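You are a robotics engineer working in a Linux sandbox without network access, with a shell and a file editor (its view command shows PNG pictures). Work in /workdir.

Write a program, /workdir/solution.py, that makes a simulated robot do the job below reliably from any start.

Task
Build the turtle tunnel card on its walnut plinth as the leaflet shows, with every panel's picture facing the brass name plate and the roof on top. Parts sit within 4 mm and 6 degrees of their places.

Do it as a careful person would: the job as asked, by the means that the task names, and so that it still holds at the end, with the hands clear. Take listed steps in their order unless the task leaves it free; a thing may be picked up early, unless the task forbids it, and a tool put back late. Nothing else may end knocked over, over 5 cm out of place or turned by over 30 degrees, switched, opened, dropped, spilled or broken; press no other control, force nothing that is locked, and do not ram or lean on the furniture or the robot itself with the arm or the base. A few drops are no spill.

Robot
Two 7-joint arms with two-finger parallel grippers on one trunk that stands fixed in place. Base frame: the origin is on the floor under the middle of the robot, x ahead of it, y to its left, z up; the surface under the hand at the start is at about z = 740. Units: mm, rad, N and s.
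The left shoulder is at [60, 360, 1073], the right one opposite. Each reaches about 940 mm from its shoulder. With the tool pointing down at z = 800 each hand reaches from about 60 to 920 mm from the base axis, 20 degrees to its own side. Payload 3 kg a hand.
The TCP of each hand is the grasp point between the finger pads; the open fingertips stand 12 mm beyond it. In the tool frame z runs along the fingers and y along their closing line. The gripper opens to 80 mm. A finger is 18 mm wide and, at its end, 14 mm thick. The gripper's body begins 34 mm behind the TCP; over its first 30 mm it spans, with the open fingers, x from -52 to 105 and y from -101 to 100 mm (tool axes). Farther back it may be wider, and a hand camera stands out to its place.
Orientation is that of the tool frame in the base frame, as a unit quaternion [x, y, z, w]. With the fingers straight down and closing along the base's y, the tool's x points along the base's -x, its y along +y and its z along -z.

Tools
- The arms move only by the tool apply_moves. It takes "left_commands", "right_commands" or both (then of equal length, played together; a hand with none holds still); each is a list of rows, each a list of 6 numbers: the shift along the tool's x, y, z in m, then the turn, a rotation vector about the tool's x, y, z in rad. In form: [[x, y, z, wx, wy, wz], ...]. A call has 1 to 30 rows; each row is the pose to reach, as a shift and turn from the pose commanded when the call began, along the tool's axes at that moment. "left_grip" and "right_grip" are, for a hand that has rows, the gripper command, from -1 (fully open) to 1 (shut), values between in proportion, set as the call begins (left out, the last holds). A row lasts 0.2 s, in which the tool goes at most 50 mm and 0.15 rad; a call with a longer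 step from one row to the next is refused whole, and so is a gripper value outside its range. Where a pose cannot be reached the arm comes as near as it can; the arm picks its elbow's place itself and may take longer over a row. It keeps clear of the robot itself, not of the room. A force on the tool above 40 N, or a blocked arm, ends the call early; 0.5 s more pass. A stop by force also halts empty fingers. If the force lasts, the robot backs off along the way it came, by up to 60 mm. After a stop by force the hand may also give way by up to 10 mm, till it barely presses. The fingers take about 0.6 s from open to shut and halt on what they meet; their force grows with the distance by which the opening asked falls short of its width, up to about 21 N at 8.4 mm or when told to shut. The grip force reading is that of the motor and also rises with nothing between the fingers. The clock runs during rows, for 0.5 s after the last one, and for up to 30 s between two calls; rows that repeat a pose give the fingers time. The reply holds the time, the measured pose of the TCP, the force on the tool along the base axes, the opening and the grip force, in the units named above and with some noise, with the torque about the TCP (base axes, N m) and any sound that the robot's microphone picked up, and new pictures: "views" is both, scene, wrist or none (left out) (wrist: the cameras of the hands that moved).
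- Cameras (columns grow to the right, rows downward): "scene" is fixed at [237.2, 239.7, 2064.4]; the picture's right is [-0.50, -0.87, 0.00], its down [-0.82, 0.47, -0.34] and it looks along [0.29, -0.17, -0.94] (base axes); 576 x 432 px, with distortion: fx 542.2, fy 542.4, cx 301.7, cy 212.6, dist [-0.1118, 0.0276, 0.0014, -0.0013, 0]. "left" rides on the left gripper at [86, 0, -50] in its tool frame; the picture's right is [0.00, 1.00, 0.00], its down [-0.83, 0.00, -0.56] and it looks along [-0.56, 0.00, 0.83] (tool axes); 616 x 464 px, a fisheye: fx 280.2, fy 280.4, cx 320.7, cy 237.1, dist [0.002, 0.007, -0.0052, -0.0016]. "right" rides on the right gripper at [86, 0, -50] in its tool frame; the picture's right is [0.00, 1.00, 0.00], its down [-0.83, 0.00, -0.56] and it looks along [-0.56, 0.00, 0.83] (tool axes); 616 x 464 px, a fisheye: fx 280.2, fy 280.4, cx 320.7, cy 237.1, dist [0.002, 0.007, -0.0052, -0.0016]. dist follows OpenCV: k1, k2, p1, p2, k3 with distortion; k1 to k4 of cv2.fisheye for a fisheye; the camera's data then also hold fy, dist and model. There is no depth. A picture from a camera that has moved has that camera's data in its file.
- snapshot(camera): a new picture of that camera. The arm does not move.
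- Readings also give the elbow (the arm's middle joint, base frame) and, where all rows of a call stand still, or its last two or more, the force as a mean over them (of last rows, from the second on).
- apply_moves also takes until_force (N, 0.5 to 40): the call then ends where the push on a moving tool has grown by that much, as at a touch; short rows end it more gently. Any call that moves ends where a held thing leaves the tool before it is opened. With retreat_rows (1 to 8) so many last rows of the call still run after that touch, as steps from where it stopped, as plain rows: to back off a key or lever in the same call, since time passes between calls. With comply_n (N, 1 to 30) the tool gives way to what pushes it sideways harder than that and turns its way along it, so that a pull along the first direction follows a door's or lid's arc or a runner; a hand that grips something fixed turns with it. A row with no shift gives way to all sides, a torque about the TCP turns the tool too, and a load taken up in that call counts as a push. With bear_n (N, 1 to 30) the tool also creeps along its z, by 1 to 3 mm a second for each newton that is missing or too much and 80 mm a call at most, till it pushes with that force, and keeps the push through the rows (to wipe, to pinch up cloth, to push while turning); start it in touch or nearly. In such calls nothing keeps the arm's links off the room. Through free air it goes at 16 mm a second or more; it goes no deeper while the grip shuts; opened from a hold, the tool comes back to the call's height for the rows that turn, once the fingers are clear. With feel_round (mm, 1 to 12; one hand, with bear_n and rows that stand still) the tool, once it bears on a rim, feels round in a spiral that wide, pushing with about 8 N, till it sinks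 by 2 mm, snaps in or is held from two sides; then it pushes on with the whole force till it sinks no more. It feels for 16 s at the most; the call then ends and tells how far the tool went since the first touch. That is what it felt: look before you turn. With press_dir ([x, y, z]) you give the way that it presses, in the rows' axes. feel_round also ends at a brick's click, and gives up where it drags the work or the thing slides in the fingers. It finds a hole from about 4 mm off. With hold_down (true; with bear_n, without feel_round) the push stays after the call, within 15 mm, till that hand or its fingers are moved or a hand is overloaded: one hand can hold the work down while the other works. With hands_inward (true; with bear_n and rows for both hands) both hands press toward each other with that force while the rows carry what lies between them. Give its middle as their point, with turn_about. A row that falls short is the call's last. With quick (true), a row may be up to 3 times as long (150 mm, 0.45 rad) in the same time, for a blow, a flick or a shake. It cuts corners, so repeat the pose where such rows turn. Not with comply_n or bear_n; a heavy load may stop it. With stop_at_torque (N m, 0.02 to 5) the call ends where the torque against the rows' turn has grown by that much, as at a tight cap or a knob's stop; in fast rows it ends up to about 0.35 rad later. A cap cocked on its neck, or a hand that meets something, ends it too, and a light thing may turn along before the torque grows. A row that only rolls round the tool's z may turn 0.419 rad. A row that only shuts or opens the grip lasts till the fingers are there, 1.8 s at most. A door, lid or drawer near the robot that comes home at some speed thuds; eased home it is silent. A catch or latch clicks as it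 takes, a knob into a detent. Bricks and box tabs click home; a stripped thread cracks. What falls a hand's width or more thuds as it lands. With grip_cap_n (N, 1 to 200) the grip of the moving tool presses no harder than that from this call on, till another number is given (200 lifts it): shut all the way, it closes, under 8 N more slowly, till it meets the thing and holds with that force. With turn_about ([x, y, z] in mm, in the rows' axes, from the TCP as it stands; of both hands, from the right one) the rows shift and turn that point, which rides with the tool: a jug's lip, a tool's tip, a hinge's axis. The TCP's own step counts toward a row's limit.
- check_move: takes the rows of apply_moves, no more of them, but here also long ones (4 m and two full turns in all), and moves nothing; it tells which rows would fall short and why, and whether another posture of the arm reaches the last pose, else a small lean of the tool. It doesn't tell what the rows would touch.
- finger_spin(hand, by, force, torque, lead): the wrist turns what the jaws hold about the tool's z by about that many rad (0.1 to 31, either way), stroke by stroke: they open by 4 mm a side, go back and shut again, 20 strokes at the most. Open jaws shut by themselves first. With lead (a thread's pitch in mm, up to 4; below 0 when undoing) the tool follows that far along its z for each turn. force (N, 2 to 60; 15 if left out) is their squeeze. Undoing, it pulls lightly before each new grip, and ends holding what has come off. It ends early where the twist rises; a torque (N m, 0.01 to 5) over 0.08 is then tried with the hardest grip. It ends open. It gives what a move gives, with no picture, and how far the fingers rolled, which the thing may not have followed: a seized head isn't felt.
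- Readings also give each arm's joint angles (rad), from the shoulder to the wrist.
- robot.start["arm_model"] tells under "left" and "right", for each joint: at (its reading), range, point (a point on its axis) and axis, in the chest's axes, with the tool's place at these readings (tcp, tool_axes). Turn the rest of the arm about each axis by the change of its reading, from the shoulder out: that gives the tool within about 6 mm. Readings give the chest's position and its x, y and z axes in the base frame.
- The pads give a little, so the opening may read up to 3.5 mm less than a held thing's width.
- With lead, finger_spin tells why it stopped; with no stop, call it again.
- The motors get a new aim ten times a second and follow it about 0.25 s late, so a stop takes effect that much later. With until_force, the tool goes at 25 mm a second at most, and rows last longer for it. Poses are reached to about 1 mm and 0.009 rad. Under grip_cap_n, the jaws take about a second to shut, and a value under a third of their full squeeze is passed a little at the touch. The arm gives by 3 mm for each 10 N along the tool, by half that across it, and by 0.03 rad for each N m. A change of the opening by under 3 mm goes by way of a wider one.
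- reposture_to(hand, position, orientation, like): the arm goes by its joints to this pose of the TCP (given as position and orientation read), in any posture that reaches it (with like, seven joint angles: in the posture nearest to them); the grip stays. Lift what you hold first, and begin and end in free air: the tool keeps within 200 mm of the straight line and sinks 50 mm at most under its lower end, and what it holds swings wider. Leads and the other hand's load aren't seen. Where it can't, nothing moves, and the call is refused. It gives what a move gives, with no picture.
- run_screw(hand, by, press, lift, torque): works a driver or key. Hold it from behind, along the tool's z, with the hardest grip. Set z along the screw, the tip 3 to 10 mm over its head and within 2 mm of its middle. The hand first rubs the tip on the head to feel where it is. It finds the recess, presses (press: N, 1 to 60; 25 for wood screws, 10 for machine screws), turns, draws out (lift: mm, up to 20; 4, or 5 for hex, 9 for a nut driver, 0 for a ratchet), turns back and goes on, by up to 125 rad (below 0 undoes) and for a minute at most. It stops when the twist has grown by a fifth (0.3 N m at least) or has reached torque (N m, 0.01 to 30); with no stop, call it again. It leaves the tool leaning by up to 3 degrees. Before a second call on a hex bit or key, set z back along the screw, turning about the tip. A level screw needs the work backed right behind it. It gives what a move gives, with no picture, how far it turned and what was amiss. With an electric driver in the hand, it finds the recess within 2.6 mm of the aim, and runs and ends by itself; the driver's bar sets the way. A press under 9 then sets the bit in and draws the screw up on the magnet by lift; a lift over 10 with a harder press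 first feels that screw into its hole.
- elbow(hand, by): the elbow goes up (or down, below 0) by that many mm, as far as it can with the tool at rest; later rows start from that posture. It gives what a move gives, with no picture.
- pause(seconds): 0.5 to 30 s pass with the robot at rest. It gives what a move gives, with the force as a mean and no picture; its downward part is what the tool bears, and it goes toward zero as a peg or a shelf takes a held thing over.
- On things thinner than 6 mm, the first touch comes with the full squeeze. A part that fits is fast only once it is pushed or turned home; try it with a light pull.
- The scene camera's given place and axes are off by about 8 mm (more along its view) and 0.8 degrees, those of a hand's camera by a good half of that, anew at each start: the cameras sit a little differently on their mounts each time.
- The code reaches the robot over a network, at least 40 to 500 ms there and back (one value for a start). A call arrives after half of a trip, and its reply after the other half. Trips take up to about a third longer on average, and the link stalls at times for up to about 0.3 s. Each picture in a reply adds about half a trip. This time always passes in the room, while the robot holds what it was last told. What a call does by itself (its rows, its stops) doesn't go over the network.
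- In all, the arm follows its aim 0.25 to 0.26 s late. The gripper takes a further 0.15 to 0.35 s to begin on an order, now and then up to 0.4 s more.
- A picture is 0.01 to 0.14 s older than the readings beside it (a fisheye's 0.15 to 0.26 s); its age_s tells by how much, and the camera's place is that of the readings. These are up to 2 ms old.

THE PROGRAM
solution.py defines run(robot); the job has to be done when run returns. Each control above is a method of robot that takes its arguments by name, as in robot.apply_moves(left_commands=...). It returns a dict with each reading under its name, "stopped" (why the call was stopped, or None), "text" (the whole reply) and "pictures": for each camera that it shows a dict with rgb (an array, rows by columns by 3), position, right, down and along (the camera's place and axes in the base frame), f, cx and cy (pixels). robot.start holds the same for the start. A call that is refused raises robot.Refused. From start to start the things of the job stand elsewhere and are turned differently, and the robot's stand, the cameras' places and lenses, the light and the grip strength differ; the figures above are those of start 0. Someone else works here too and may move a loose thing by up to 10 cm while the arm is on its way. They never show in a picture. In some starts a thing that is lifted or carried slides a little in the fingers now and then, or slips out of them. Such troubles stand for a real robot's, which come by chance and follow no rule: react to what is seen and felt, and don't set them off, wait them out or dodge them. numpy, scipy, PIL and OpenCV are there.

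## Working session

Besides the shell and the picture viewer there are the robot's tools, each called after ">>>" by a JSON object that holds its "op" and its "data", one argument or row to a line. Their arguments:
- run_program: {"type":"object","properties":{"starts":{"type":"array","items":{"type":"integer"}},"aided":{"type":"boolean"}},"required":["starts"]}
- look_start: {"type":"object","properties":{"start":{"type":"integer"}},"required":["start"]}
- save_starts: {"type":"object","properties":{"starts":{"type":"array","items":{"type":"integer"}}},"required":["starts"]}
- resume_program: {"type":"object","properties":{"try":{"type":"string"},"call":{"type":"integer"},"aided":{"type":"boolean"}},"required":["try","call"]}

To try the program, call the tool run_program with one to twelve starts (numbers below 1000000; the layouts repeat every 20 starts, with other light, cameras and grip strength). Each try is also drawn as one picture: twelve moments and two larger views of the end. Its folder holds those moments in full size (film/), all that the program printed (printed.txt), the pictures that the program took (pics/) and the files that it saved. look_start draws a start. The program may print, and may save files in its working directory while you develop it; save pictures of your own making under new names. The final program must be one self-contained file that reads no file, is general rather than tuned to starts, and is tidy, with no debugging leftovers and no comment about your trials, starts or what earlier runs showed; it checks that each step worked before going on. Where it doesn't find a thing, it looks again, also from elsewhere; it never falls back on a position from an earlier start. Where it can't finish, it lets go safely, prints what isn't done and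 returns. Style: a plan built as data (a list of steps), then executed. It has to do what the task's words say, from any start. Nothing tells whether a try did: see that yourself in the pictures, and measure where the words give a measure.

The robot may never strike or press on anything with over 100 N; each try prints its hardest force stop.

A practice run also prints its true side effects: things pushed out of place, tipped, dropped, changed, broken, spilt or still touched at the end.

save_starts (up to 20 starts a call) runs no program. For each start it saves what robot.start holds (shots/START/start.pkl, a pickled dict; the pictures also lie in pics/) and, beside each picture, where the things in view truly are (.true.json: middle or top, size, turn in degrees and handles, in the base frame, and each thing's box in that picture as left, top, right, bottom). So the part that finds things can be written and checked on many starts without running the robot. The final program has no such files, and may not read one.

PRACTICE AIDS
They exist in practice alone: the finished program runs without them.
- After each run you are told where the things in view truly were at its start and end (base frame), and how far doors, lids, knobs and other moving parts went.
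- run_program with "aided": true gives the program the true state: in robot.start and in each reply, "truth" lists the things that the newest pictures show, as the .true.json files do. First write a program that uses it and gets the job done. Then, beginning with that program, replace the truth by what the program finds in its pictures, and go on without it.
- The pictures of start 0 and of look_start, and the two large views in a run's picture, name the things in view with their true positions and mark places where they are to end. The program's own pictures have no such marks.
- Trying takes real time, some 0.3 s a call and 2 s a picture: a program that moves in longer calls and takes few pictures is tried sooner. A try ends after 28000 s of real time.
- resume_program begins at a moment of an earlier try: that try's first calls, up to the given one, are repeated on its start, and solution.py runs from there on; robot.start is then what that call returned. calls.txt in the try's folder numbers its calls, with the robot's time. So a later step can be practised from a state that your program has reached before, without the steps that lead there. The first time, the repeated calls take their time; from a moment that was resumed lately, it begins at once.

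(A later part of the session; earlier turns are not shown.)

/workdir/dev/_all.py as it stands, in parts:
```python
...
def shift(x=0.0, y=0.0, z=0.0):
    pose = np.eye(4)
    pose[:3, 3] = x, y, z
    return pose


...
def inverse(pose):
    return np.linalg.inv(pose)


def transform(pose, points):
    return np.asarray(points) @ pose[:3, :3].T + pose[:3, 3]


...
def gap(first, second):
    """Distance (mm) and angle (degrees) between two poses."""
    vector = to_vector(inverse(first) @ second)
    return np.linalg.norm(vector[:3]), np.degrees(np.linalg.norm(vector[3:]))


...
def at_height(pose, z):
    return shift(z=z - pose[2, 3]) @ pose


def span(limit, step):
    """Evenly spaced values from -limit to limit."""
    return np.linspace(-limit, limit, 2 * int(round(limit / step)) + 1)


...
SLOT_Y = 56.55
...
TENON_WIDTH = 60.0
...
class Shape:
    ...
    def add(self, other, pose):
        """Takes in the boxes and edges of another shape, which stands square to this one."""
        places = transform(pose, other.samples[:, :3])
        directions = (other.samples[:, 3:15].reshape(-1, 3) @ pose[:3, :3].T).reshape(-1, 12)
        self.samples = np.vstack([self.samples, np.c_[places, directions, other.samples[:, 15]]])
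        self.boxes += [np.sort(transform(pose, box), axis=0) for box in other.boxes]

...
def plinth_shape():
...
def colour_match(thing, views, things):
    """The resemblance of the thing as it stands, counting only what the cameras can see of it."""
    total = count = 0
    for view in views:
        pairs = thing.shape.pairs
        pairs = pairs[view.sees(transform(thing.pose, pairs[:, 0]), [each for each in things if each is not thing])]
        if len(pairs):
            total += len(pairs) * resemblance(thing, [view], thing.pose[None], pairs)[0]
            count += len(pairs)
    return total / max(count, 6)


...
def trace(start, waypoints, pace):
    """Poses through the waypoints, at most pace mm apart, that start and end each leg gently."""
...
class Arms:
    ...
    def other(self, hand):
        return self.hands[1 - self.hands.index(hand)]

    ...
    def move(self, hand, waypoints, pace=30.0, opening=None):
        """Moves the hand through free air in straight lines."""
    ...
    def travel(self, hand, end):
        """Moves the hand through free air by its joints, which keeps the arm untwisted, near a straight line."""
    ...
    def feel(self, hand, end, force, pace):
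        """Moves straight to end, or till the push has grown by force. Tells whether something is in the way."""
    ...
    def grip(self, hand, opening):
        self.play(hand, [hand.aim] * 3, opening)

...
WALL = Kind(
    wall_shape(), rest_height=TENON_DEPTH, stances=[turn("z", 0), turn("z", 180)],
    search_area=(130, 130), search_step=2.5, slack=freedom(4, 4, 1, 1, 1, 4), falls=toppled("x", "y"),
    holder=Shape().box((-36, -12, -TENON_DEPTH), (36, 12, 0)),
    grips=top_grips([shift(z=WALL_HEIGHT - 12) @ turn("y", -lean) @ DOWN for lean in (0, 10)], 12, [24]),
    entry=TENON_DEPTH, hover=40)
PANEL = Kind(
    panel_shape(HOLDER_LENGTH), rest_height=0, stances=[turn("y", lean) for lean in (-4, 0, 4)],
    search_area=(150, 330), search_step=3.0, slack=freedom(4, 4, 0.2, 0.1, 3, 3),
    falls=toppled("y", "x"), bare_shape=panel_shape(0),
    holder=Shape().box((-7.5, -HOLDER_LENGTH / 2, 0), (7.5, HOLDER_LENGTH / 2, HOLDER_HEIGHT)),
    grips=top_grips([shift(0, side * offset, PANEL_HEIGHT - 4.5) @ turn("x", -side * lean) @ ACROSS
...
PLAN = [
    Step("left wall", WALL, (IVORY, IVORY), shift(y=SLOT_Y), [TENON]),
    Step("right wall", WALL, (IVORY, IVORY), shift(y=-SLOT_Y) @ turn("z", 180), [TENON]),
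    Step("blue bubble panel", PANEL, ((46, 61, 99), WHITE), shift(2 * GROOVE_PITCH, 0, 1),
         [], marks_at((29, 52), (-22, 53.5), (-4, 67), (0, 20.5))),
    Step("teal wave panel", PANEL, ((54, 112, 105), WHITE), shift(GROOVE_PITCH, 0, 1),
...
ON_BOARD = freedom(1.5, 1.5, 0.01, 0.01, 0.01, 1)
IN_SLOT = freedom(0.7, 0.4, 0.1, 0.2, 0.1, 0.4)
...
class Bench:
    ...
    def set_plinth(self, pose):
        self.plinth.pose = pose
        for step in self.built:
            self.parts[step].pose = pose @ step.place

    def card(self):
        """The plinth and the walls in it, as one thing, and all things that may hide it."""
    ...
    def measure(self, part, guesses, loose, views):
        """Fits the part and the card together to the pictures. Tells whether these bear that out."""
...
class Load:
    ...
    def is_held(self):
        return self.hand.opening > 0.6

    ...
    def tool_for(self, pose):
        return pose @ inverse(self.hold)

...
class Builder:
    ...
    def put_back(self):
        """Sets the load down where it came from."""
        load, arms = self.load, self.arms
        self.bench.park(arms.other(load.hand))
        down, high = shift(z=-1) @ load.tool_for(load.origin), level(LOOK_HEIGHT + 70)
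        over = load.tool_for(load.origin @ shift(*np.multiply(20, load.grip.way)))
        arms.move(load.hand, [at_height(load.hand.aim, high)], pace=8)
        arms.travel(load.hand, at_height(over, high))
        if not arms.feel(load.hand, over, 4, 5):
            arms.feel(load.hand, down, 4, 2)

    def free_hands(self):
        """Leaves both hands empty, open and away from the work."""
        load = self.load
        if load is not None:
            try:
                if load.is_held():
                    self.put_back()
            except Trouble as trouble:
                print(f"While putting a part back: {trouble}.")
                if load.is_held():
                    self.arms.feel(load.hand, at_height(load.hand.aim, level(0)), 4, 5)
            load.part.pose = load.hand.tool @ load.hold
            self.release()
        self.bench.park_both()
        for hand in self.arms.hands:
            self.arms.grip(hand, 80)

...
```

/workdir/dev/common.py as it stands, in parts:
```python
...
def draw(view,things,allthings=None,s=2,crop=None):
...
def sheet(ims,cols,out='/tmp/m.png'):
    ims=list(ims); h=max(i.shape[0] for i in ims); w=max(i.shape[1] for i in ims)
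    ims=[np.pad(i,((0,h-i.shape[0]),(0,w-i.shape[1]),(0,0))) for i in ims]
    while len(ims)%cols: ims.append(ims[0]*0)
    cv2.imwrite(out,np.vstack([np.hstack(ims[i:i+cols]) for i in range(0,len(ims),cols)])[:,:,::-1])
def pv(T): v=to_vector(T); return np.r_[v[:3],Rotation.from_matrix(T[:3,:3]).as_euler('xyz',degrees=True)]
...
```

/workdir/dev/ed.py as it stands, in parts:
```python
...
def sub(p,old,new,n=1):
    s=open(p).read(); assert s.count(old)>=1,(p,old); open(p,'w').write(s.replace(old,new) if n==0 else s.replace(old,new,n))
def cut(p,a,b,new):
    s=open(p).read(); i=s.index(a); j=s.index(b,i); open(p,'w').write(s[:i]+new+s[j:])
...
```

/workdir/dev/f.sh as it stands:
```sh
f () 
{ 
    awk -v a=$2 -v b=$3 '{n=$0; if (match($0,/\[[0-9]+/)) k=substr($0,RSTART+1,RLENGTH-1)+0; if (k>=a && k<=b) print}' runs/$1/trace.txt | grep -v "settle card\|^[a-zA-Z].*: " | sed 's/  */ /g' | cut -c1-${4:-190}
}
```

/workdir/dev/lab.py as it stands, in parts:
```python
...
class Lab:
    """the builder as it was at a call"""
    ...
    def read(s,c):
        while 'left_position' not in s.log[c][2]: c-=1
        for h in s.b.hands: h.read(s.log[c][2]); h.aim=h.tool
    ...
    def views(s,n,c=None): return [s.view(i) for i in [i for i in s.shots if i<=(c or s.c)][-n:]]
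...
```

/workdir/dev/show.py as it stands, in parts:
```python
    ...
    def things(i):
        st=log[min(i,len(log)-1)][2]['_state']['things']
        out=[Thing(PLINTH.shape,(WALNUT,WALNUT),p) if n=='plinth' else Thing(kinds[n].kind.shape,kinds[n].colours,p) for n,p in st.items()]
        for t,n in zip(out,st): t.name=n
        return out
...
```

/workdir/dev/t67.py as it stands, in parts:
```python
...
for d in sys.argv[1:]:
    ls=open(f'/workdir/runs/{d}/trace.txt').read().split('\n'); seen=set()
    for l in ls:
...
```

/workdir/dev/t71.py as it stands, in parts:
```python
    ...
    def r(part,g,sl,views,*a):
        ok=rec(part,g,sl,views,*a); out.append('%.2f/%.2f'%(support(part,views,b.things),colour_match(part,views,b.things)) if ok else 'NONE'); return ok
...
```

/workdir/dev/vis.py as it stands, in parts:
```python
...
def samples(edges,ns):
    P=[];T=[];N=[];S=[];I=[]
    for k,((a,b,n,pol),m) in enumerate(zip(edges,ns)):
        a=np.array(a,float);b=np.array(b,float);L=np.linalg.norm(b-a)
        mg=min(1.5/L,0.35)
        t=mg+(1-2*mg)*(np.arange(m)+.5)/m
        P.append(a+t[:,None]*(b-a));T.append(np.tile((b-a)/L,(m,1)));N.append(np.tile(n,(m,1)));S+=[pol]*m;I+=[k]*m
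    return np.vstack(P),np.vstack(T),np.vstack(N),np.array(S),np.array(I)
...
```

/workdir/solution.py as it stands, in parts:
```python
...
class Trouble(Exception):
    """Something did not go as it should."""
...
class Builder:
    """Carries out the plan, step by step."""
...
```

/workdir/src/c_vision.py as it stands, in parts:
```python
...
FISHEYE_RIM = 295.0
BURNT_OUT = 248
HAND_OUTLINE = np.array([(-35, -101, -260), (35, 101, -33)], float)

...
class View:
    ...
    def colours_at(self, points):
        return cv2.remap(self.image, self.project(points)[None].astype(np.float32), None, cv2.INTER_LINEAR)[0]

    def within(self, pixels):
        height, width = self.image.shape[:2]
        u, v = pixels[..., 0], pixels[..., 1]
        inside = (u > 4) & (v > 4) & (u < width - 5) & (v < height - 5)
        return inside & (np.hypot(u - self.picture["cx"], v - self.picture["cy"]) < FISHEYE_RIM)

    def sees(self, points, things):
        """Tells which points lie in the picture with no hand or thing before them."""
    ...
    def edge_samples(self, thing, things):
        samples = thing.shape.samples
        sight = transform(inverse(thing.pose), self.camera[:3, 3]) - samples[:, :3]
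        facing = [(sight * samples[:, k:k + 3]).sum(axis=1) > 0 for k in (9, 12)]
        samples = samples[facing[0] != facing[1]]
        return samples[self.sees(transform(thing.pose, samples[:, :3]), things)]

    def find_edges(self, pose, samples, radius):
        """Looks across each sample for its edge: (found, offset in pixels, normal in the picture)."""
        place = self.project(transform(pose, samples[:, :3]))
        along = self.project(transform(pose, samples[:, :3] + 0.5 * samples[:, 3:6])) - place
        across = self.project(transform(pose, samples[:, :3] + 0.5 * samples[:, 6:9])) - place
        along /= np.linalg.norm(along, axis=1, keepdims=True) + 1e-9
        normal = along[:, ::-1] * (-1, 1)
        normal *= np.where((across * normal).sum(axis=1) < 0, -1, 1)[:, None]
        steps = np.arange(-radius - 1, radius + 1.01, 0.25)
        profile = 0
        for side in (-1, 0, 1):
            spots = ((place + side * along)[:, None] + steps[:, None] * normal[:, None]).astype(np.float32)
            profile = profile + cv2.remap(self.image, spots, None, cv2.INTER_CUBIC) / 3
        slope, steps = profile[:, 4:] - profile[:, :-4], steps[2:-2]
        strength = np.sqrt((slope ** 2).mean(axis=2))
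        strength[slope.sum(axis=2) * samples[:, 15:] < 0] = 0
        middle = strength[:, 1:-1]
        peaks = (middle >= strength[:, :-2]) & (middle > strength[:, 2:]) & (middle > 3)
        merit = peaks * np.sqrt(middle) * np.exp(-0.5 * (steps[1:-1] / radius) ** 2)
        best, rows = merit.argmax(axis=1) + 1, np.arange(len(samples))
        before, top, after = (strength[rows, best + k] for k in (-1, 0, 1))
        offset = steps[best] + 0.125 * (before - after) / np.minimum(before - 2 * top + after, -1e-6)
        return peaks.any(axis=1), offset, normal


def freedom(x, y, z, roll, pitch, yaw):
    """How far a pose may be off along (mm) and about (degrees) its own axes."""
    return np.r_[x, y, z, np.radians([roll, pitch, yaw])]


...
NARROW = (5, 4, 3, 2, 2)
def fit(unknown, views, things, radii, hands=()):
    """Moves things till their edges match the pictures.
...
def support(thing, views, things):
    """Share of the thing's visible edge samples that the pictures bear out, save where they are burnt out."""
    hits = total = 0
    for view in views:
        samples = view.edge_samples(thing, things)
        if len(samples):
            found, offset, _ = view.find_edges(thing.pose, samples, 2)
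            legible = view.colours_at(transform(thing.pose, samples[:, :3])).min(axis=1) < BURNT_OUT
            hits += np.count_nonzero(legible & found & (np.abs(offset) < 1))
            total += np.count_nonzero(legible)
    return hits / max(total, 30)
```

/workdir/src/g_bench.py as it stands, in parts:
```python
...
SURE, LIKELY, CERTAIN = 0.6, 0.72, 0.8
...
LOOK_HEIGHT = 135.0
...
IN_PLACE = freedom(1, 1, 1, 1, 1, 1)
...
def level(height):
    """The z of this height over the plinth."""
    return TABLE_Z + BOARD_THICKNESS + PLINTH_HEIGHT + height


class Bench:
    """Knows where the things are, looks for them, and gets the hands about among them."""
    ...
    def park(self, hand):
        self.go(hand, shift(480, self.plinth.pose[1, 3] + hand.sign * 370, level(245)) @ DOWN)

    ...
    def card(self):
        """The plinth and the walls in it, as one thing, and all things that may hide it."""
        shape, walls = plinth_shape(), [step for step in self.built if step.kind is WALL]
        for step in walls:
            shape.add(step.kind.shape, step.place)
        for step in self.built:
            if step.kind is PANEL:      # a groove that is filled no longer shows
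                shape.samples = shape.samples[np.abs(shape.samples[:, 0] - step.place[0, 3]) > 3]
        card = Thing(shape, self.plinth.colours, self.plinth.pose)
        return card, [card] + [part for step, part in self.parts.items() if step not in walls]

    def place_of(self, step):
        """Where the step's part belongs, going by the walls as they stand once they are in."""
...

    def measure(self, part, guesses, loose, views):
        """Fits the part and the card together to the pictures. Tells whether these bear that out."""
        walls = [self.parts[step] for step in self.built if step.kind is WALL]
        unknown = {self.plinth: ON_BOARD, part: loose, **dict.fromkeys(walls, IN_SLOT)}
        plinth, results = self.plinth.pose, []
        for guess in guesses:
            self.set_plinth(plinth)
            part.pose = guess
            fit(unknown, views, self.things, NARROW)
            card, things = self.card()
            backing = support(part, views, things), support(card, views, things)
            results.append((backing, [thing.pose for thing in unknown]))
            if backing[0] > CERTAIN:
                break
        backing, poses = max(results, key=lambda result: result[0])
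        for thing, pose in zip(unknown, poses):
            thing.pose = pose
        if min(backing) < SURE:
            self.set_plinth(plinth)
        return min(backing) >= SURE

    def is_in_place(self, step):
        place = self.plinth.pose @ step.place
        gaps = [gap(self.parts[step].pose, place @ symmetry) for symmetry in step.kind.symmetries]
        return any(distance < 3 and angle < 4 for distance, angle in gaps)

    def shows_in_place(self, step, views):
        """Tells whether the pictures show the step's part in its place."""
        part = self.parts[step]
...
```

```bash
cd /workdir; cat dev/src_v6/*.py > solution.py; . dev/f.sh; f 076_start117 0 182 170 | sed 's/ STOP.*/ STOP/'; cd dev; timeout 200 python lab.py 076_start117 105 106 96 176p 178p 180p
```

```text
 [33] settle left wall [ 34.78 124.07 -7.66 0.2 -0.05 0.04] sup 0.90 col 0.39 moved [2.9 0.21]
 [33] settle right wall [ 34.77 -123.6 -7.34 -0.2 0.02 179.96] sup 0.90 col 0.31 moved [2.61 0.21]
 [33] settle blue bubbl [ -3.56 231.44 -22.99 -0. -4.92 0.14] sup 0.97 col 0.54 moved [2.48 0.93]
 [33] settle teal wave [ 16.19 -231.79 -23.84 0.03 -4.38 0.14] sup 0.94 col 0.60 moved [2.15 0.41]
 [33] settle green turt [ 88.01 230.92 -24.03 0.05 -4.85 0.4 ] sup 0.90 col 0.75 moved [1.45 0.94]
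 [33] settle pink coral [-93.92 232.09 -23.09 -0.02 -5.45 0.25] sup 0.89 col 0.23 moved [1.43 1.48]
 [33] settle cream wind [ 86.12 -232.17 -23.12 0.02 -5.51 -0.13] sup 0.88 col 0.54 moved [8.33 5.51]
 [33] settle roof [ -55.55 -241.74 -23.2 -0.78 0.05 176.61] sup 0.86 col 0.68 moved [ 4.46 176.61]
== left wall [33 t=52.9 cpu=20] left [ 0. 0. 70. 180. 0. 180.] 24
 [42] settle left wall [ 33.95 124.54 -6.55 0.25 -0.19 0.61] sup 0.92 col 0.15 moved [1.46 0.59]
 [44 t=92.1] left at [670.5 155.3 838. ] F [-0.3 0.2 0.5] w 35.9 
 [45 t=94.0] left at [670.6 155. 838.1] F [ 0.3 -1.1 0.3] w 11.8 
 [49] measure left wall [ 0.16 56.26 39.94 -0.13 -0.02 0.05] sup 0.86 moved [0.51 0.06] col 0.41 plinth [636.18 30.5 0.07]
 [52] measure left wall [ 0.38 57.35 21.02 -0.13 0.02 0.06] sup 0.89 moved [0.32 0.04] col 0.45 plinth [636.27 30.6 0.06]
 [54 t=107.7] left at [635.4 87.5 854.8] F [-0.2 -0.1 0. ] w 11.8 
 [55 t=109.7] left at [635.3 86.8 850.1] F [-0.5 0.4 0.2] w 11.8 
 [56 t=111.8] left at [635.8 86.7 846.2] F [-0.3 0.5 0.5] w 11.8 STOP
 [61] measure left wall [ 0.64 56.38 0.06 -0.54 0.39 -0.03] sup 0.90 moved [0.93 0.68] col 0.47 plinth [636.46 30.51 -0. ]
== right wall [61 t=117.9 cpu=21] right [ 0. 0. 70. 180. 0. 0.] 24
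 [70] settle right wall [ 35.15 -124.03 -7.42 -0.14 0.06 179.94] sup 0.94 col 0.39 moved [0.38 0.08]
 [72 t=140.7] right at [671.8 -94.1 836.9] F [-0.1 -1. 0.2] w 36.5 
 [73 t=142.6] right at [671.8 -94.1 836.9] F [-1.1 0. 0. ] w 11.9 
 [77] measure right wall [ 0.4 -55.08 38.29 -0.22 -0.08 179.69] sup 0.86 moved [0.59 0.14] col 0.37 plinth [636.41 30.27 0.18]
 [80] measure right wall [ 0.66 -57.37 20.88 0.24 0.38 -179.99] sup 0.87 moved [0.38 0.11] col 0.38 plinth [636.3 30.28 0.21]
 [82 t=156.5] right at [637.1 -26.2 855.8] F [-0.8 -0.3 -0.9] w 11.9 
 [83 t=158.0] right at [636.9 -26.1 851.1] F [-0.3 -0.6 -0.1] w 11.9 
 [84 t=160.5] right at [636.6 -26.1 845.2] F [1.2 0.9 0. ] w 11.9 STOP
 [89] measure right wall [ 0.08 -56.62 0.14 0.04 0.17 179.88] sup 0.84 moved [0.19 0.23] col 0.38 plinth [636.24 30.49 0.19]
== blue bubble panel [89 t=166.4 cpu=22] left [ 0. 0. 75.5 180. 0. 90. ] 22
 [99] settle blue bubbl [ -2.79 231.39 -23.08 -0.04 -3.83 0.28] sup 0.94 col 0.65 moved [0.71 1.15]
 [101 t=191.3] left at [627.5 262.3 825.8] F [0.7 0.9 0.2] w 23.5 
 [102 t=193.2] left at [627.5 262.3 825.8] F [-0.8 -0.1 0.4] w 1.6 
 [106] measure blue bubbl [ 34.68 2.62 108.56 -0.34 -0.17 -0.58] sup 0.56 moved [1.87 0.01] col 0.54 plinth [636.24 30.49 0.19]
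 [106] TROUBLE the part or the card is not as it should be
 [111 t=215.6] left at [625. 262.3 845.5] F [-0.5 0. -0.8] w 1.6 
 [112 t=217.8] left at [627.8 262.1 837.7] F [0.6 0.7 0. ] w 1.6 STOP
 [125] measure blue bubbl [35.74 -0. 0.47 -0.69 -0.34 0.51] sup 0.31 moved [0.59 0.92] col 0.00 plinth [636.57 30.02 -0.11]
 [135] settle blue bubbl [ -3.64 232.5 -23.52 -0.03 1.4 0.29] sup 0.89 col 0.39 moved [1.71 1.43]
 [135] plausible True [96, 96, 96, 96]
== blue bubble panel [135 t=258.2 cpu=27] left [ 0. 0. 75.5 180. 0. 90. ] 22
 [143] settle blue bubbl [ -3.99 232.33 -23.6 -0.07 1.58 0.31] sup 0.90 col 0.48 moved [0.39 0.19]
 [145 t=282.0] left at [635.1 263.5 826.8] F [0.3 1. 0.2] w 23.6 
 [146 t=283.9] left at [634.8 263.5 826.9] F [-1.2 -0.2 -0.5] w 1.7 
 [150] measure blue bubbl [ 35.99 0.93 108.12 0.12 0.16 0.2 ] sup 0.52 moved [0.72 0.11] col 0.50 plinth [636.57 30.02 -0.11]
 [150] TROUBLE the part or the card is not as it should be
 [155 t=306.0] left at [635.3 262.6 847.5] F [-0.1 -0.5 0. ] w 1.6 
 [156 t=308.3] left at [635.4 263.3 838.8] F [0.7 0.4 0. ] w 1.6 STOP
 [170] measure blue bubbl [35.27 -0. -0.43 -0.54 -0.99 0.28] sup 0.34 moved [1.6 1.16] col 0.00 plinth [636.5 30.38 -0.07]
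 [179] settle blue bubbl [-47.4 -36.93 -23.02 -0. -0.11 -1.21] sup 0.61 col 0.19 moved [1.11 1.21]
 [179] settle blue bubbl [ -5.8 232.72 -4.75 -178.36 -80.59 178.23] sup 0.93 col 0.30 moved [272.62 99.41] c [591.52 263.23 762.4 ] [([590.0, 263.0, 758.0], -91.0, 99)]
 [179] settle blue bubbl [ -5.26 231.94 -12.25 -177.56 -85.08 177.39] sup 0.96 col 0.29 moved [8.25 4.91] c [591.66 262.49 758.02] [([590.0, 263.0, 758.0], -91.0, 99)]
 [179] settle blue bubbl [ -5.44 231.82 -12.95 -178.39 -85.31 178.19] sup 0.95 col 0.28 moved [20.55 14.68] c [591.47 262.38 757.47] [([590.0, 263.0, 758.0], -91.0, 99)]
 [179] settle blue bubbl [ 14.15 115.07 50.73 82.47 -5.35 97.66] sup 0.50 col 0.24 moved [ 8.24 10.37] c [690.16 150.19 829.63] [([590.0, 263.0, 758.0], -91.0, 99)]
 [179] settle blue bubbl [-20.17 203.21 119.83 90.65 -45.48 82.98] sup 0.47 col 0.25 moved [2.67 4.64] c [656.32 229.01 893.19] [([590.0, 263.0, 758.0], -91.0, 99)]
 [179] settle blue bubbl [ 29.69 124.81 90.75 -2.83 -61.87 0.44] sup 0.62 col 0.30 moved [4.01 6.6 ] c [631.1 156.9 883.27] [([590.0, 263.0, 758.0], -91.0, 99)]
```

View /tmp/m.png

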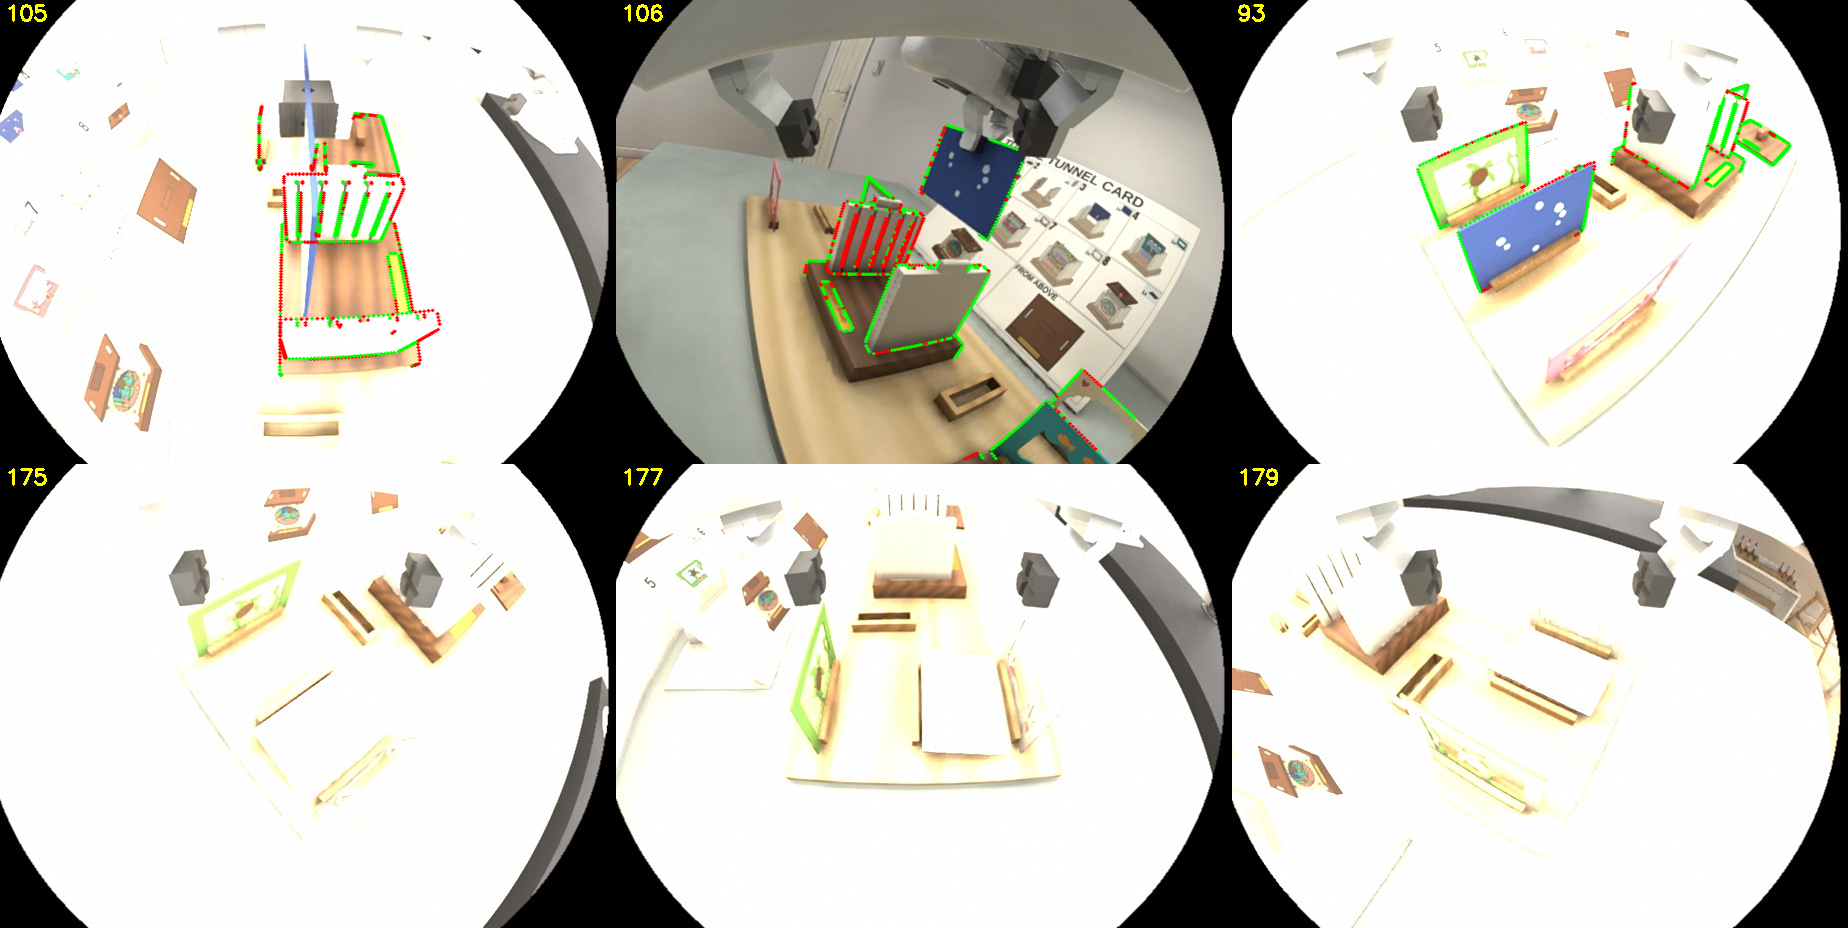

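```bash
cd /workdir/dev; cat > t72.py <<'EOF'
from lab import *
ims=[]
for a in sys.argv[1:]:
    d,c,k=a.split(':'); L=Lab(d,int(c)); b=L.b; part=b.parts[PLAN[int(k)]]; vs=L.views(2)
    ok=b.measure(part,[part.pose],freedom(.05,4,4,4,.05,.05),vs); card,th=b.card()
    print(a,ok,[(round(support(part,[v],b.things),2),len(v.edge_samples(part,b.things)),round(support(card,[v],th),2),len(v.edge_samples(card,th)),pv(v.mount_error)) for v in vs],[pv(h.mount_error) for h in b.hands])
    ims+=[draw(v,[part,card],th,s=3,crop=(170,70,470,440)) for v in vs]
sheet(ims[:2],2)
EOF
timeout 200 python t72.py 076_start117:106:2 076_start117:150:2; cd ..; grep -h "measure" runs/07[026]_start{3,4,115}*/trace.txt | awk '{for(i=1;i<=NF;i++) if($i=="sup") s=$(i+1); for(i=1;i<=NF;i++) if($i=="col") c=$(i+1); if (c>0.28) print $3, s}' | sort | awk '{a[$1]=a[$1]" "$2} END{for(k in a) print k, substr(a[k],1,80)}'
```

```text
076_start117:106:2 False [(np.float64(0.89), 70, np.float64(0.76), 667, array([ 0.26, -0.41,  1.29, -0.09, -0.3 , -0.03])), (np.float64(0.99), 79, np.float64(0.76), 600, array([ 0.33, -0.34,  0.14, -0.02,  0.09, -0.14]))] [array([ 3.92, -3.48, -5.55, -0.29,  0.27, -0.04]), array([ 2.46,  3.13, -3.48, -0.47,  0.21,  0.33])]
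076_start117:150:2 False [(np.float64(0.9), 69, np.float64(0.8), 673, array([ 0.33,  0.04,  0.25, -0.17, -0.13,  0.02])), (np.float64(0.97), 77, np.float64(0.88), 596, array([ 0.18, -0.41, -0.59, -0.01,  0.02, -0.07]))] [array([ 3.92, -3.48, -5.55, -0.29,  0.27, -0.04]), array([ 2.46,  3.13, -3.48, -0.47,  0.21,  0.33])]
left  0.77 0.78 0.81 0.88 0.89 0.89 0.90 0.90 0.90 0.91 0.92 0.92 0.92 0.92 0.93 0.94
right  0.77 0.81 0.81 0.85 0.88 0.88 0.88 0.89 0.89 0.89 0.89 0.90 0.90 0.90 0.90 0.90
cream  0.78 0.80 0.81 0.82 0.83 0.83 0.84 0.84 0.84 0.85 0.86 0.86 0.86 0.87 0.87 0.87
pink  0.78 0.79 0.83 0.85 0.85 0.86 0.86 0.86 0.87 0.87 0.88 0.88 0.88 0.88 0.89 0.89
roof  0.68 0.72 0.72 0.73 0.74 0.74 0.74 0.74 0.74 0.75 0.76 0.81 0.82 0.82 0.82 0.82
teal  0.73 0.79 0.79 0.80 0.82 0.83 0.84 0.85 0.85 0.86 0.87 0.87 0.87 0.87 0.88 0.88
green  0.81 0.83 0.83 0.84 0.85 0.85 0.86 0.86 0.86 0.87 0.87 0.87 0.88 0.88 0.88 0.88
blue  0.78 0.83 0.84 0.84 0.85 0.86 0.86 0.87 0.87 0.87 0.87 0.87 0.88 0.88 0.88 0.88
```

View /tmp/m.png

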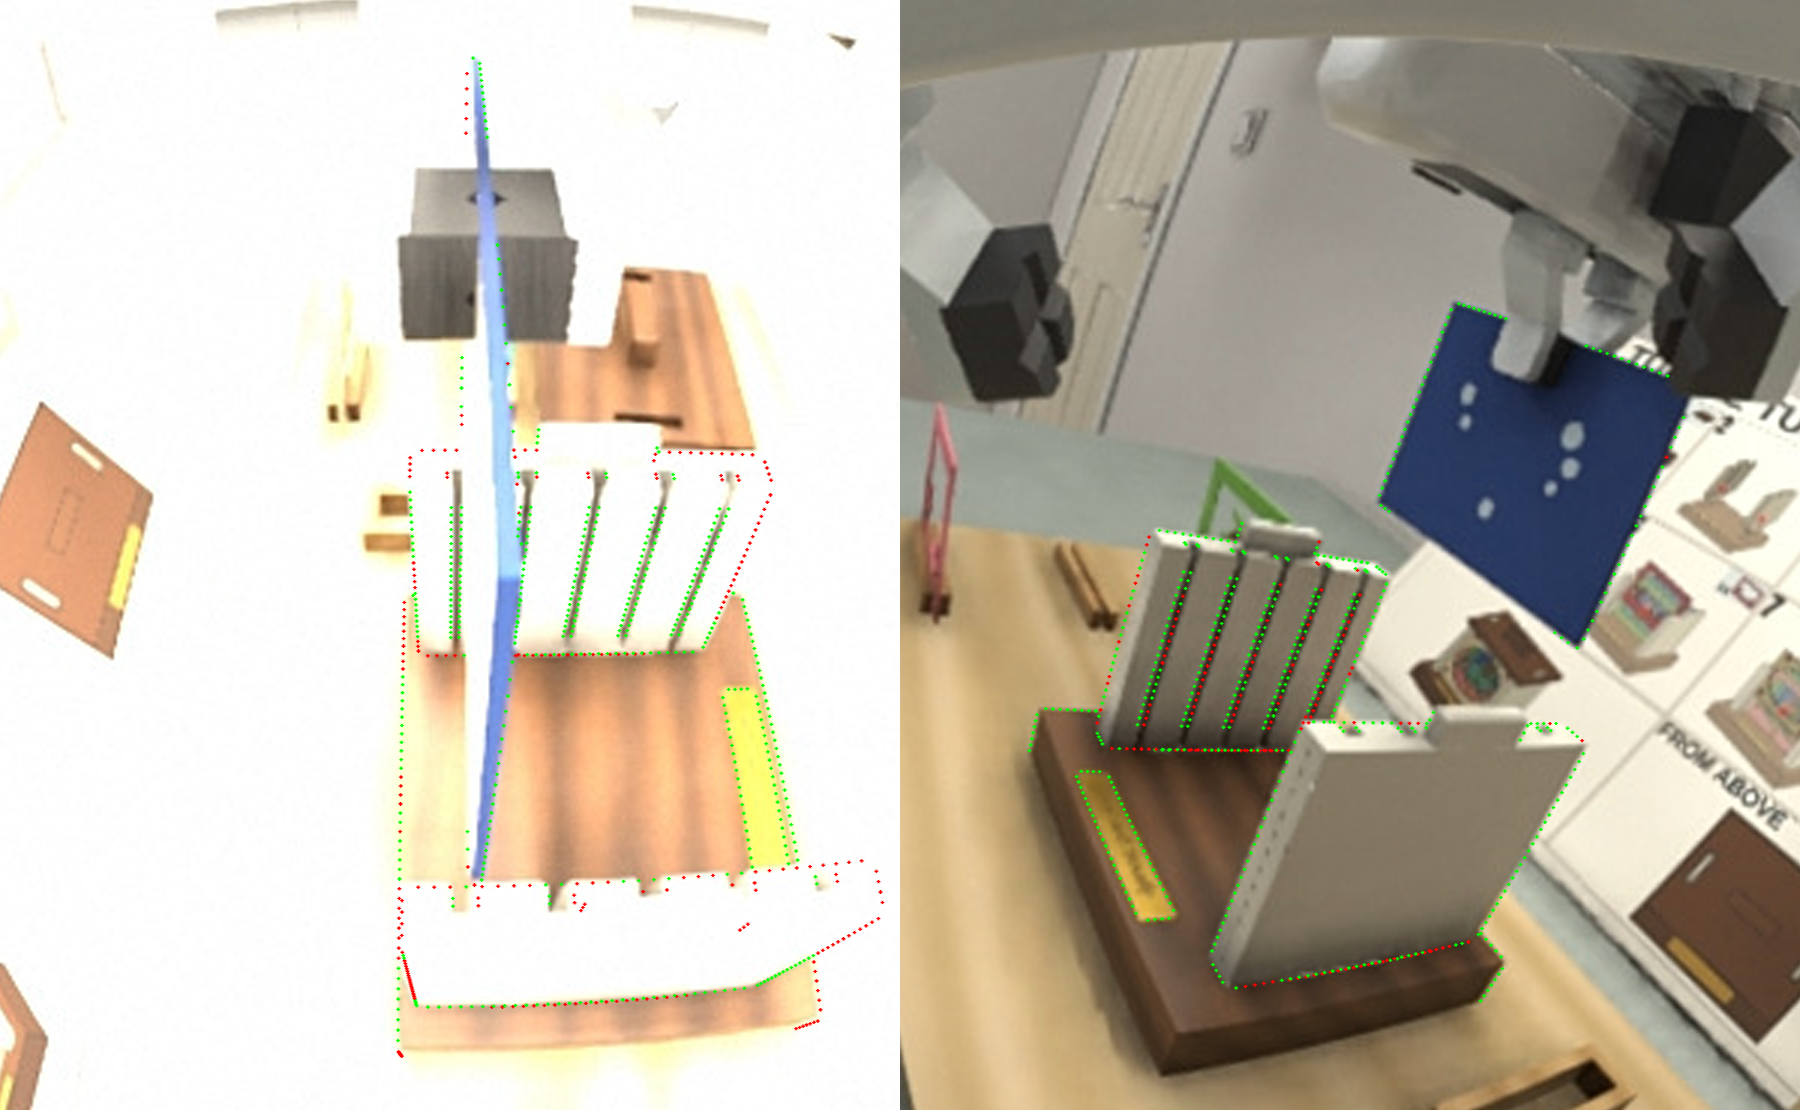

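```bash
cd /workdir/dev; cat > t73.py <<'EOF'
from lab import *
for a in sys.argv[1:]:
    d,c,k=a.split(':'); L=Lab(d,int(c)); b=L.b; part=b.parts[PLAN[int(k)]]; vs=L.views(2)
    walls=[b.parts[s] for s in PLAN[:2]]; p0=b.plinth.pose; b.set_plinth(p0)
    fit({b.plinth:ON_BOARD,part:freedom(.05,4,4,4,.05,.05),**dict.fromkeys(walls,IN_SLOT)},vs,b.things,NARROW); card,th=b.card()
    print(a,'plinth',pv(inverse(p0)@b.plinth.pose),*[pv(inverse(p0@s.place)@w.pose) for s,w in zip(PLAN,walls)])
    print('   ',[[round(float(support(t,[v],b.things if t is not card else th)),2) for t in (b.plinth,*walls,card)] for v in vs],[pv(v.mount_error) for v in vs])
EOF
grep -h "measure blue\|measure cream\|measure roof" ../runs/076_start115/trace.txt | cut -c1-30; timeout 200 python t73.py 076_start117:106:2 076_start117:150:2
```

```text
   [111] measure blue bubbl [ 
   [114] measure blue bubbl [3
   [123] measure blue bubbl [3
   [220] measure cream wind [-
   [223] measure cream wind [-
   [232] measure cream wind [-
   [244] measure roof       [ 
   [247] measure roof       [ 
   [256] measure roof       [ 
076_start117:106:2 plinth [ 0.31  1.84 -0.   -0.   -0.   -0.23] [ 0.77 -0.44  0.05  0.08 -0.02 -0.01] [ 0.22 -0.3   0.01  0.04 -0.05  0.13]
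    [[0.78, 0.89, 0.89, 0.81], [0.82, 0.95, 0.92, 0.38]] [array([ 0.26, -0.41,  1.29, -0.09, -0.3 , -0.03]), array([ 0.33, -0.34,  0.14, -0.02,  0.09, -0.14])]
076_start117:150:2 plinth [ 0.    2.06 -0.   -0.   -0.   -0.07] [ 0.66 -0.18  0.02  0.08 -0.   -0.01] [-0.08 -0.17  0.01  0.08 -0.03  0.13]
    [[0.85, 0.88, 0.92, 0.74], [0.77, 0.97, 0.88, 0.3]] [array([ 0.33,  0.04,  0.25, -0.17, -0.13,  0.02]), array([ 0.18, -0.41, -0.59, -0.01,  0.02, -0.07])]
```

```bash
cd /workdir/dev; cat > t73.py <<'EOF'
from lab import *
for a in sys.argv[1:]:
  d,c,k=a.split(':'); L=Lab(d,int(c)); b=L.b; part=b.parts[PLAN[int(k)]]; vs=L.views(2); p0=b.plinth.pose; q0=part.pose
  for drop in (0,1):
    sh=b.plinth.shape=plinth_shape(); part.pose=q0
    if drop: sh.samples=sh.samples[(abs(abs(sh.samples[:,1])-SLOT_Y)>7)|(abs(sh.samples[:,0])>32)]
    walls=[b.parts[s] for s in PLAN[:2]]; b.set_plinth(p0)
    fit({b.plinth:ON_BOARD,part:freedom(.05,4,4,4,.05,.05),**dict.fromkeys(walls,IN_SLOT)},vs,b.things,NARROW); card,th=b.card()
    print(a,drop,'plinth',pv(inverse(p0)@b.plinth.pose)[[0,1,5]],*[pv(inverse(p0@s.place)@w.pose)[[0,1,5]] for s,w in zip(PLAN,walls)],[[round(float(support(t,[v],b.things if t is not card else th)),2) for t in (b.plinth,*walls,card)] for v in vs])
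EOF
timeout 200 python t73.py 076_start117:106:2 076_start117:150:2 076_start115:111:2 076_start115:114:2 076_start115:223:6
```

```text
076_start117:106:2 0 plinth [ 0.31  1.84 -0.23] [ 0.77 -0.44 -0.01] [ 0.22 -0.3   0.13] [[0.78, 0.89, 0.89, 0.81], [0.82, 0.95, 0.92, 0.38]]
076_start117:106:2 1 plinth [ 0.17 -0.38  0.05] [ 0.9  -0.09 -0.06] [ 0.34 -0.14  0.13] [[0.79, 0.89, 0.92, 0.66], [1.0, 0.95, 0.93, 0.86]]
076_start117:150:2 0 plinth [ 0.    2.06 -0.07] [ 0.66 -0.18 -0.01] [-0.08 -0.17  0.13] [[0.85, 0.88, 0.92, 0.74], [0.77, 0.97, 0.88, 0.3]]
076_start117:150:2 1 plinth [-0.16 -0.96 -0.02] [ 0.67 -0.   -0.04] [-0.01 -0.19  0.1 ] [[0.95, 0.88, 0.92, 0.74], [0.95, 0.96, 0.87, 0.84]]
076_start115:111:2 0 plinth [ 0.09 -0.46 -0.02] [ 0.26  0.08 -0.02] [-0.08 -0.17  0.33] [[0.81, 0.98, 0.99, 0.9], [0.68, 0.96, 0.92, 0.88]]
076_start115:111:2 1 plinth [ 0.09 -0.27 -0.  ] [ 0.25  0.07 -0.01] [-0.08 -0.17  0.33] [[1.0, 0.98, 0.99, 0.92], [1.0, 0.96, 0.92, 0.88]]
076_start115:114:2 0 plinth [-0.04 -0.29 -0.02] [0.09 0.16 0.04] [-0.01 -0.24  0.3 ] [[0.76, 0.98, 0.98, 0.87], [0.68, 0.98, 0.91, 0.89]]
076_start115:114:2 1 plinth [-0.02 -0.25 -0.02] [0.1  0.15 0.04] [-0.03 -0.25  0.32] [[0.97, 0.98, 0.98, 0.89], [1.0, 0.98, 0.91, 0.89]]
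076_start115:223:6 0 plinth [-0.02  0.28 -0.01] [ 0.16 -0.11  0.08] [-0.04 -0.12 -0.05] [[0.78, 0.93, 0.91, 0.9], [0.84, 0.78, 0.93, 0.87]]
076_start115:223:6 1 plinth [-0.03  0.29  0.  ] [ 0.15 -0.12  0.07] [-0.04 -0.13 -0.05] [[1.0, 0.93, 0.91, 0.91], [1.0, 0.78, 0.93, 0.87]]
```

```bash
cd /workdir/dev; cat > e77.py <<'EOF'
from ed import *
sub(G,'''            if step.kind is PANEL:      # a groove that is filled no longer shows
''','''            if step.kind is PANEL:
''')
sub(G,'''        """The plinth and the walls in it, as one thing, and all things that may hide it."""
        shape, walls = plinth_shape(), [step for step in self.built if step.kind is WALL]
        for step in walls:
            shape.add(step.kind.shape, step.place)
''','''        """The plinth and its walls as one thing, less the slots and grooves that are filled, and all things."""
        shape, walls = plinth_shape(), [step for step in self.built if step.kind is WALL]
        for step in walls:
            beside = np.abs(shape.samples[:, :2] - step.place[:2, 3]) > (TENON_WIDTH / 2 + 1, 7)
            shape.samples = shape.samples[beside.any(axis=1)]
            shape.add(step.kind.shape, step.place)
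''')
cut(G,'''        walls = [self.parts[step] for step in self.built if step.kind is WALL]
''','''    def is_in_place''','''        card, things = self.card()
        results = []
        for guess in guesses:
            card.pose, part.pose = self.plinth.pose, guess
            fit({card: ON_BOARD, part: loose}, views, things, NARROW)
            backing = support(part, views, things), support(card, views, things)
            results.append((backing, card.pose, part.pose))
            if backing[0] > CERTAIN:
                break
        backing, card.pose, part.pose = max(results, key=lambda result: result[0])
        if min(backing) < SURE:
            return False
        self.set_plinth(card.pose)
        walls = [self.parts[step] for step in self.built if step.kind is WALL]
        if len(walls) == 2:     # each has a little play in its slot
            fit({part: loose, **dict.fromkeys(walls, IN_SLOT)}, views, self.things, NARROW[2:])
        return True

''')
sub(C,'''    def within(self, pixels):''','''    def is_burnt_out(self, points):
        return self.colours_at(points).min(axis=1) > BURNT_OUT

    def within(self, pixels):''')
sub(C,'''view.colours_at(transform(thing.pose, samples[:, :3])).min(axis=1) < BURNT_OUT''','''~view.is_burnt_out(transform(thing.pose, samples[:, :3]))''')
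sub(C,'''(middle > 3)''','''(middle > LEAST_EDGE)''')
sub(C,'''BURNT_OUT = 248
''','''LEAST_EDGE, BURNT_OUT = 3, 247     # in grey levels
''')
sub(D,'''    total = count = 0
    for view in views:
        pairs = thing.shape.pairs
        pairs = pairs[view.sees(transform(thing.pose, pairs[:, 0]), [each for each in things if each is not thing])]
''','''    on, off = transform(thing.pose, thing.shape.pairs).swapaxes(0, 1)
    others = [each for each in things if each is not thing]
    total = count = 0
    for view in views:
        pairs = thing.shape.pairs[view.sees(on, others) & ~(view.is_burnt_out(on) & view.is_burnt_out(off))]
''')
cut(H,'''        """Sets the load down where it came from."""''','''    def free_hands''','''        """Sets the load down where it came from, feeling for the gap if that is a holder."""
        load, arms, hand = self.load, self.arms, self.load.hand
        self.bench.park(arms.other(hand))
        down, high = shift(z=-1) @ load.tool_for(load.origin), level(LOOK_HEIGHT + 70)
        over = load.tool_for(load.origin @ shift(*np.multiply(20, load.grip.way)))
        arms.move(hand, [at_height(hand.aim, high)], pace=8)
        arms.travel(hand, at_height(over, high))
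        if arms.feel(hand, over, 4, 5):
            return
        for nudge in sorted(span(3, 0.75), key=abs):
            arms.move(hand, [over @ shift(y=nudge)], pace=8)
            if not arms.feel(hand, down @ shift(y=nudge), 3, 1.5) or gap(hand.tool, down)[0] < 7 or not load.is_held():
                return

''')
EOF
python e77.py; cat > t74.py <<'EOF'
# old and new measure on logged pictures
from lab import *
import re
old=open('src_v6/g_bench.py').read(); i=old.index('    def measure'); j=old.index('    def is_in_place'); import textwrap; exec(textwrap.dedent(old[i:j]).replace('def measure','def old_measure'))
for d in sys.argv[1:]:
    rows=[]
    for l in open(f'/workdir/runs/{d}/trace.txt'):
        m=re.match(r' *\[(\d+)\] measure (\w+).* sup ([\d.]+) .* col ([\d.]+)',l)
        if not m or float(m[4])<.2 or float(m[3])<.5: continue
        step=next(s for s in PLAN if s.name.startswith(m[2])); r=[]
        for f in (old_measure,Bench.measure):
            L=Lab(d,int(m[1])); b=L.b; part=b.parts[step]; vs=L.views(2)
            if part.pose is None: break
            b.set_plinth(Lab(d,int(m[1])-1).b.plinth.pose)
            held=(inverse(b.place_of(step))@part.pose)[2,3]>8
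            loose=IN_PLACE if not held else freedom(4,.05,4,.05,4,.05) if step.kind is WALL else freedom(.05,4,4,4,.05,.05)
            ok=f(b,part,[part.pose],loose,vs); card,th=b.card()
            r.append(np.r_[pv(inverse(b.place_of(step))@part.pose)[:3],ok,support(part,vs,b.things),support(card,vs,th),colour_match(part,vs,b.things)])
        if len(r)==2:
            rows.append(r)
            if abs(r[0]-r[1])[:4].max()>.3: print('  ',m[1],m[2],r[0],r[1])
    rows=np.array(rows); dd=rows[:,1,:3]-rows[:,0,:3]
    print(d,len(rows),'rms',np.sqrt((dd**2).mean(0)),'min',rows[:,:,4:].min(0).ravel(),flush=True)
EOF
(timeout 400 python t71.py 074_start117 >/tmp/a.txt 2>&1; timeout 300 python t74.py 072_start44 >> /tmp/a.txt 2>&1) & timeout 400 python t74.py 076_start117 076_start115 072_start46; wait; cat /tmp/a.txt
```

```text
   61 left [0.94 0.16 0.02 1.   0.89 0.9  0.66] [-0.    0.    0.    1.    0.91  0.95  0.66]
   106 blue [ -1.33   2.67 107.57   0.     0.95   0.81   0.56] [ -2.     2.33 107.79   1.     0.96   0.89   0.56]
   150 blue [ -0.01   0.94 107.16   0.     0.94   0.9    0.51] [ -0.4    0.89 107.21   1.     0.96   0.91   0.49]
076_start117 8 rms [0.44 0.18 0.11] min [0.87 0.81 0.43 0.87 0.88 0.43]
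   61 left [0.49 0.24 0.02 1.   0.97 0.96 0.54] [0.   0.   0.   1.   0.96 0.98 0.55]
076_start115 25 rms [0.15 0.16 0.12] min [0.77 0.83 0.4  0.78 0.91 0.4 ]
   61 left [ 0.43 -0.04  0.04  1.    0.97  0.98  0.56] [0.   0.   0.   1.   0.97 0.98 0.56]
   240 teal [ 0.25  0.01 86.77  1.    0.94  0.95  0.54] [ 0.2  -0.09 86.43  1.    0.93  0.94  0.54]
   313 green [ 0.23 -0.06 -0.29  1.    0.96  0.95  0.73] [-0.73  0.01  1.06  1.    0.91  0.95  0.63]
   464 cream [-0.07 -0.1  -0.21  1.    1.    0.95  0.77] [-1.06  0.44  1.54  1.    0.96  0.95  0.6 ]
072_start46 24 rms [0.31 0.14 0.47] min [0.72 0.84 0.34 0.73 0.87 0.34]
117 0.91/0.50 0.91/0.41 0.96/0.56 0.94/0.63 0.89/0.71 0.92/0.30 0.90/0.58 0.87/0.70 | 2.42 1.45 2.14 2.16 2.09 | 1.20 0.78 0.86 0.93 |
   61 left [0.53 0.29 0.03 1.   0.94 0.95 0.51] [0.   0.   0.   1.   0.92 0.94 0.52]
   94 right [-0.32 -0.07  0.03  1.    0.97  0.95  0.59] [ 0.12 -0.09  0.01  1.    0.96  0.96  0.58]
   245 teal [ 0.36 -0.98 85.85  1.    0.95  0.93  0.6 ] [ 0.24 -1.05 85.54  1.    0.95  0.93  0.58]
   516 cream [-0.66  0.46 -0.13  1.    1.    0.94  0.83] [-0.55 -0.01 -0.45  1.    1.    0.93  0.86]
   585 roof [ 1.09 -0.61  0.77  1.    0.73  0.99  0.61] [ 0.87 -0.65  0.39  1.    0.72  0.96  0.62]
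072_start44 25 rms [0.16 0.14 0.17] min [0.73 0.84 0.4  0.72 0.87 0.4 ]
```

```bash
cd /workdir; cat > dev/inject2.py <<'EOF'


# ---- development: put parts back on purpose
_ml=Builder.measure_load; _seen=set()
def _fail(s):
    n=s.load.part.name
    if max(h.exposure for h in s.arms.hands)<1.6 and n not in _seen and n[:4] in ('left','blue','crea','gree'):
        _seen.add(n); raise Trouble('put back on purpose')
    return _ml(s)
Builder.measure_load=_fail
TRIES=3
EOF
cat src/*.py dev/rec.py dev/inject2.py > solution.py
```

```text
(no output)
```

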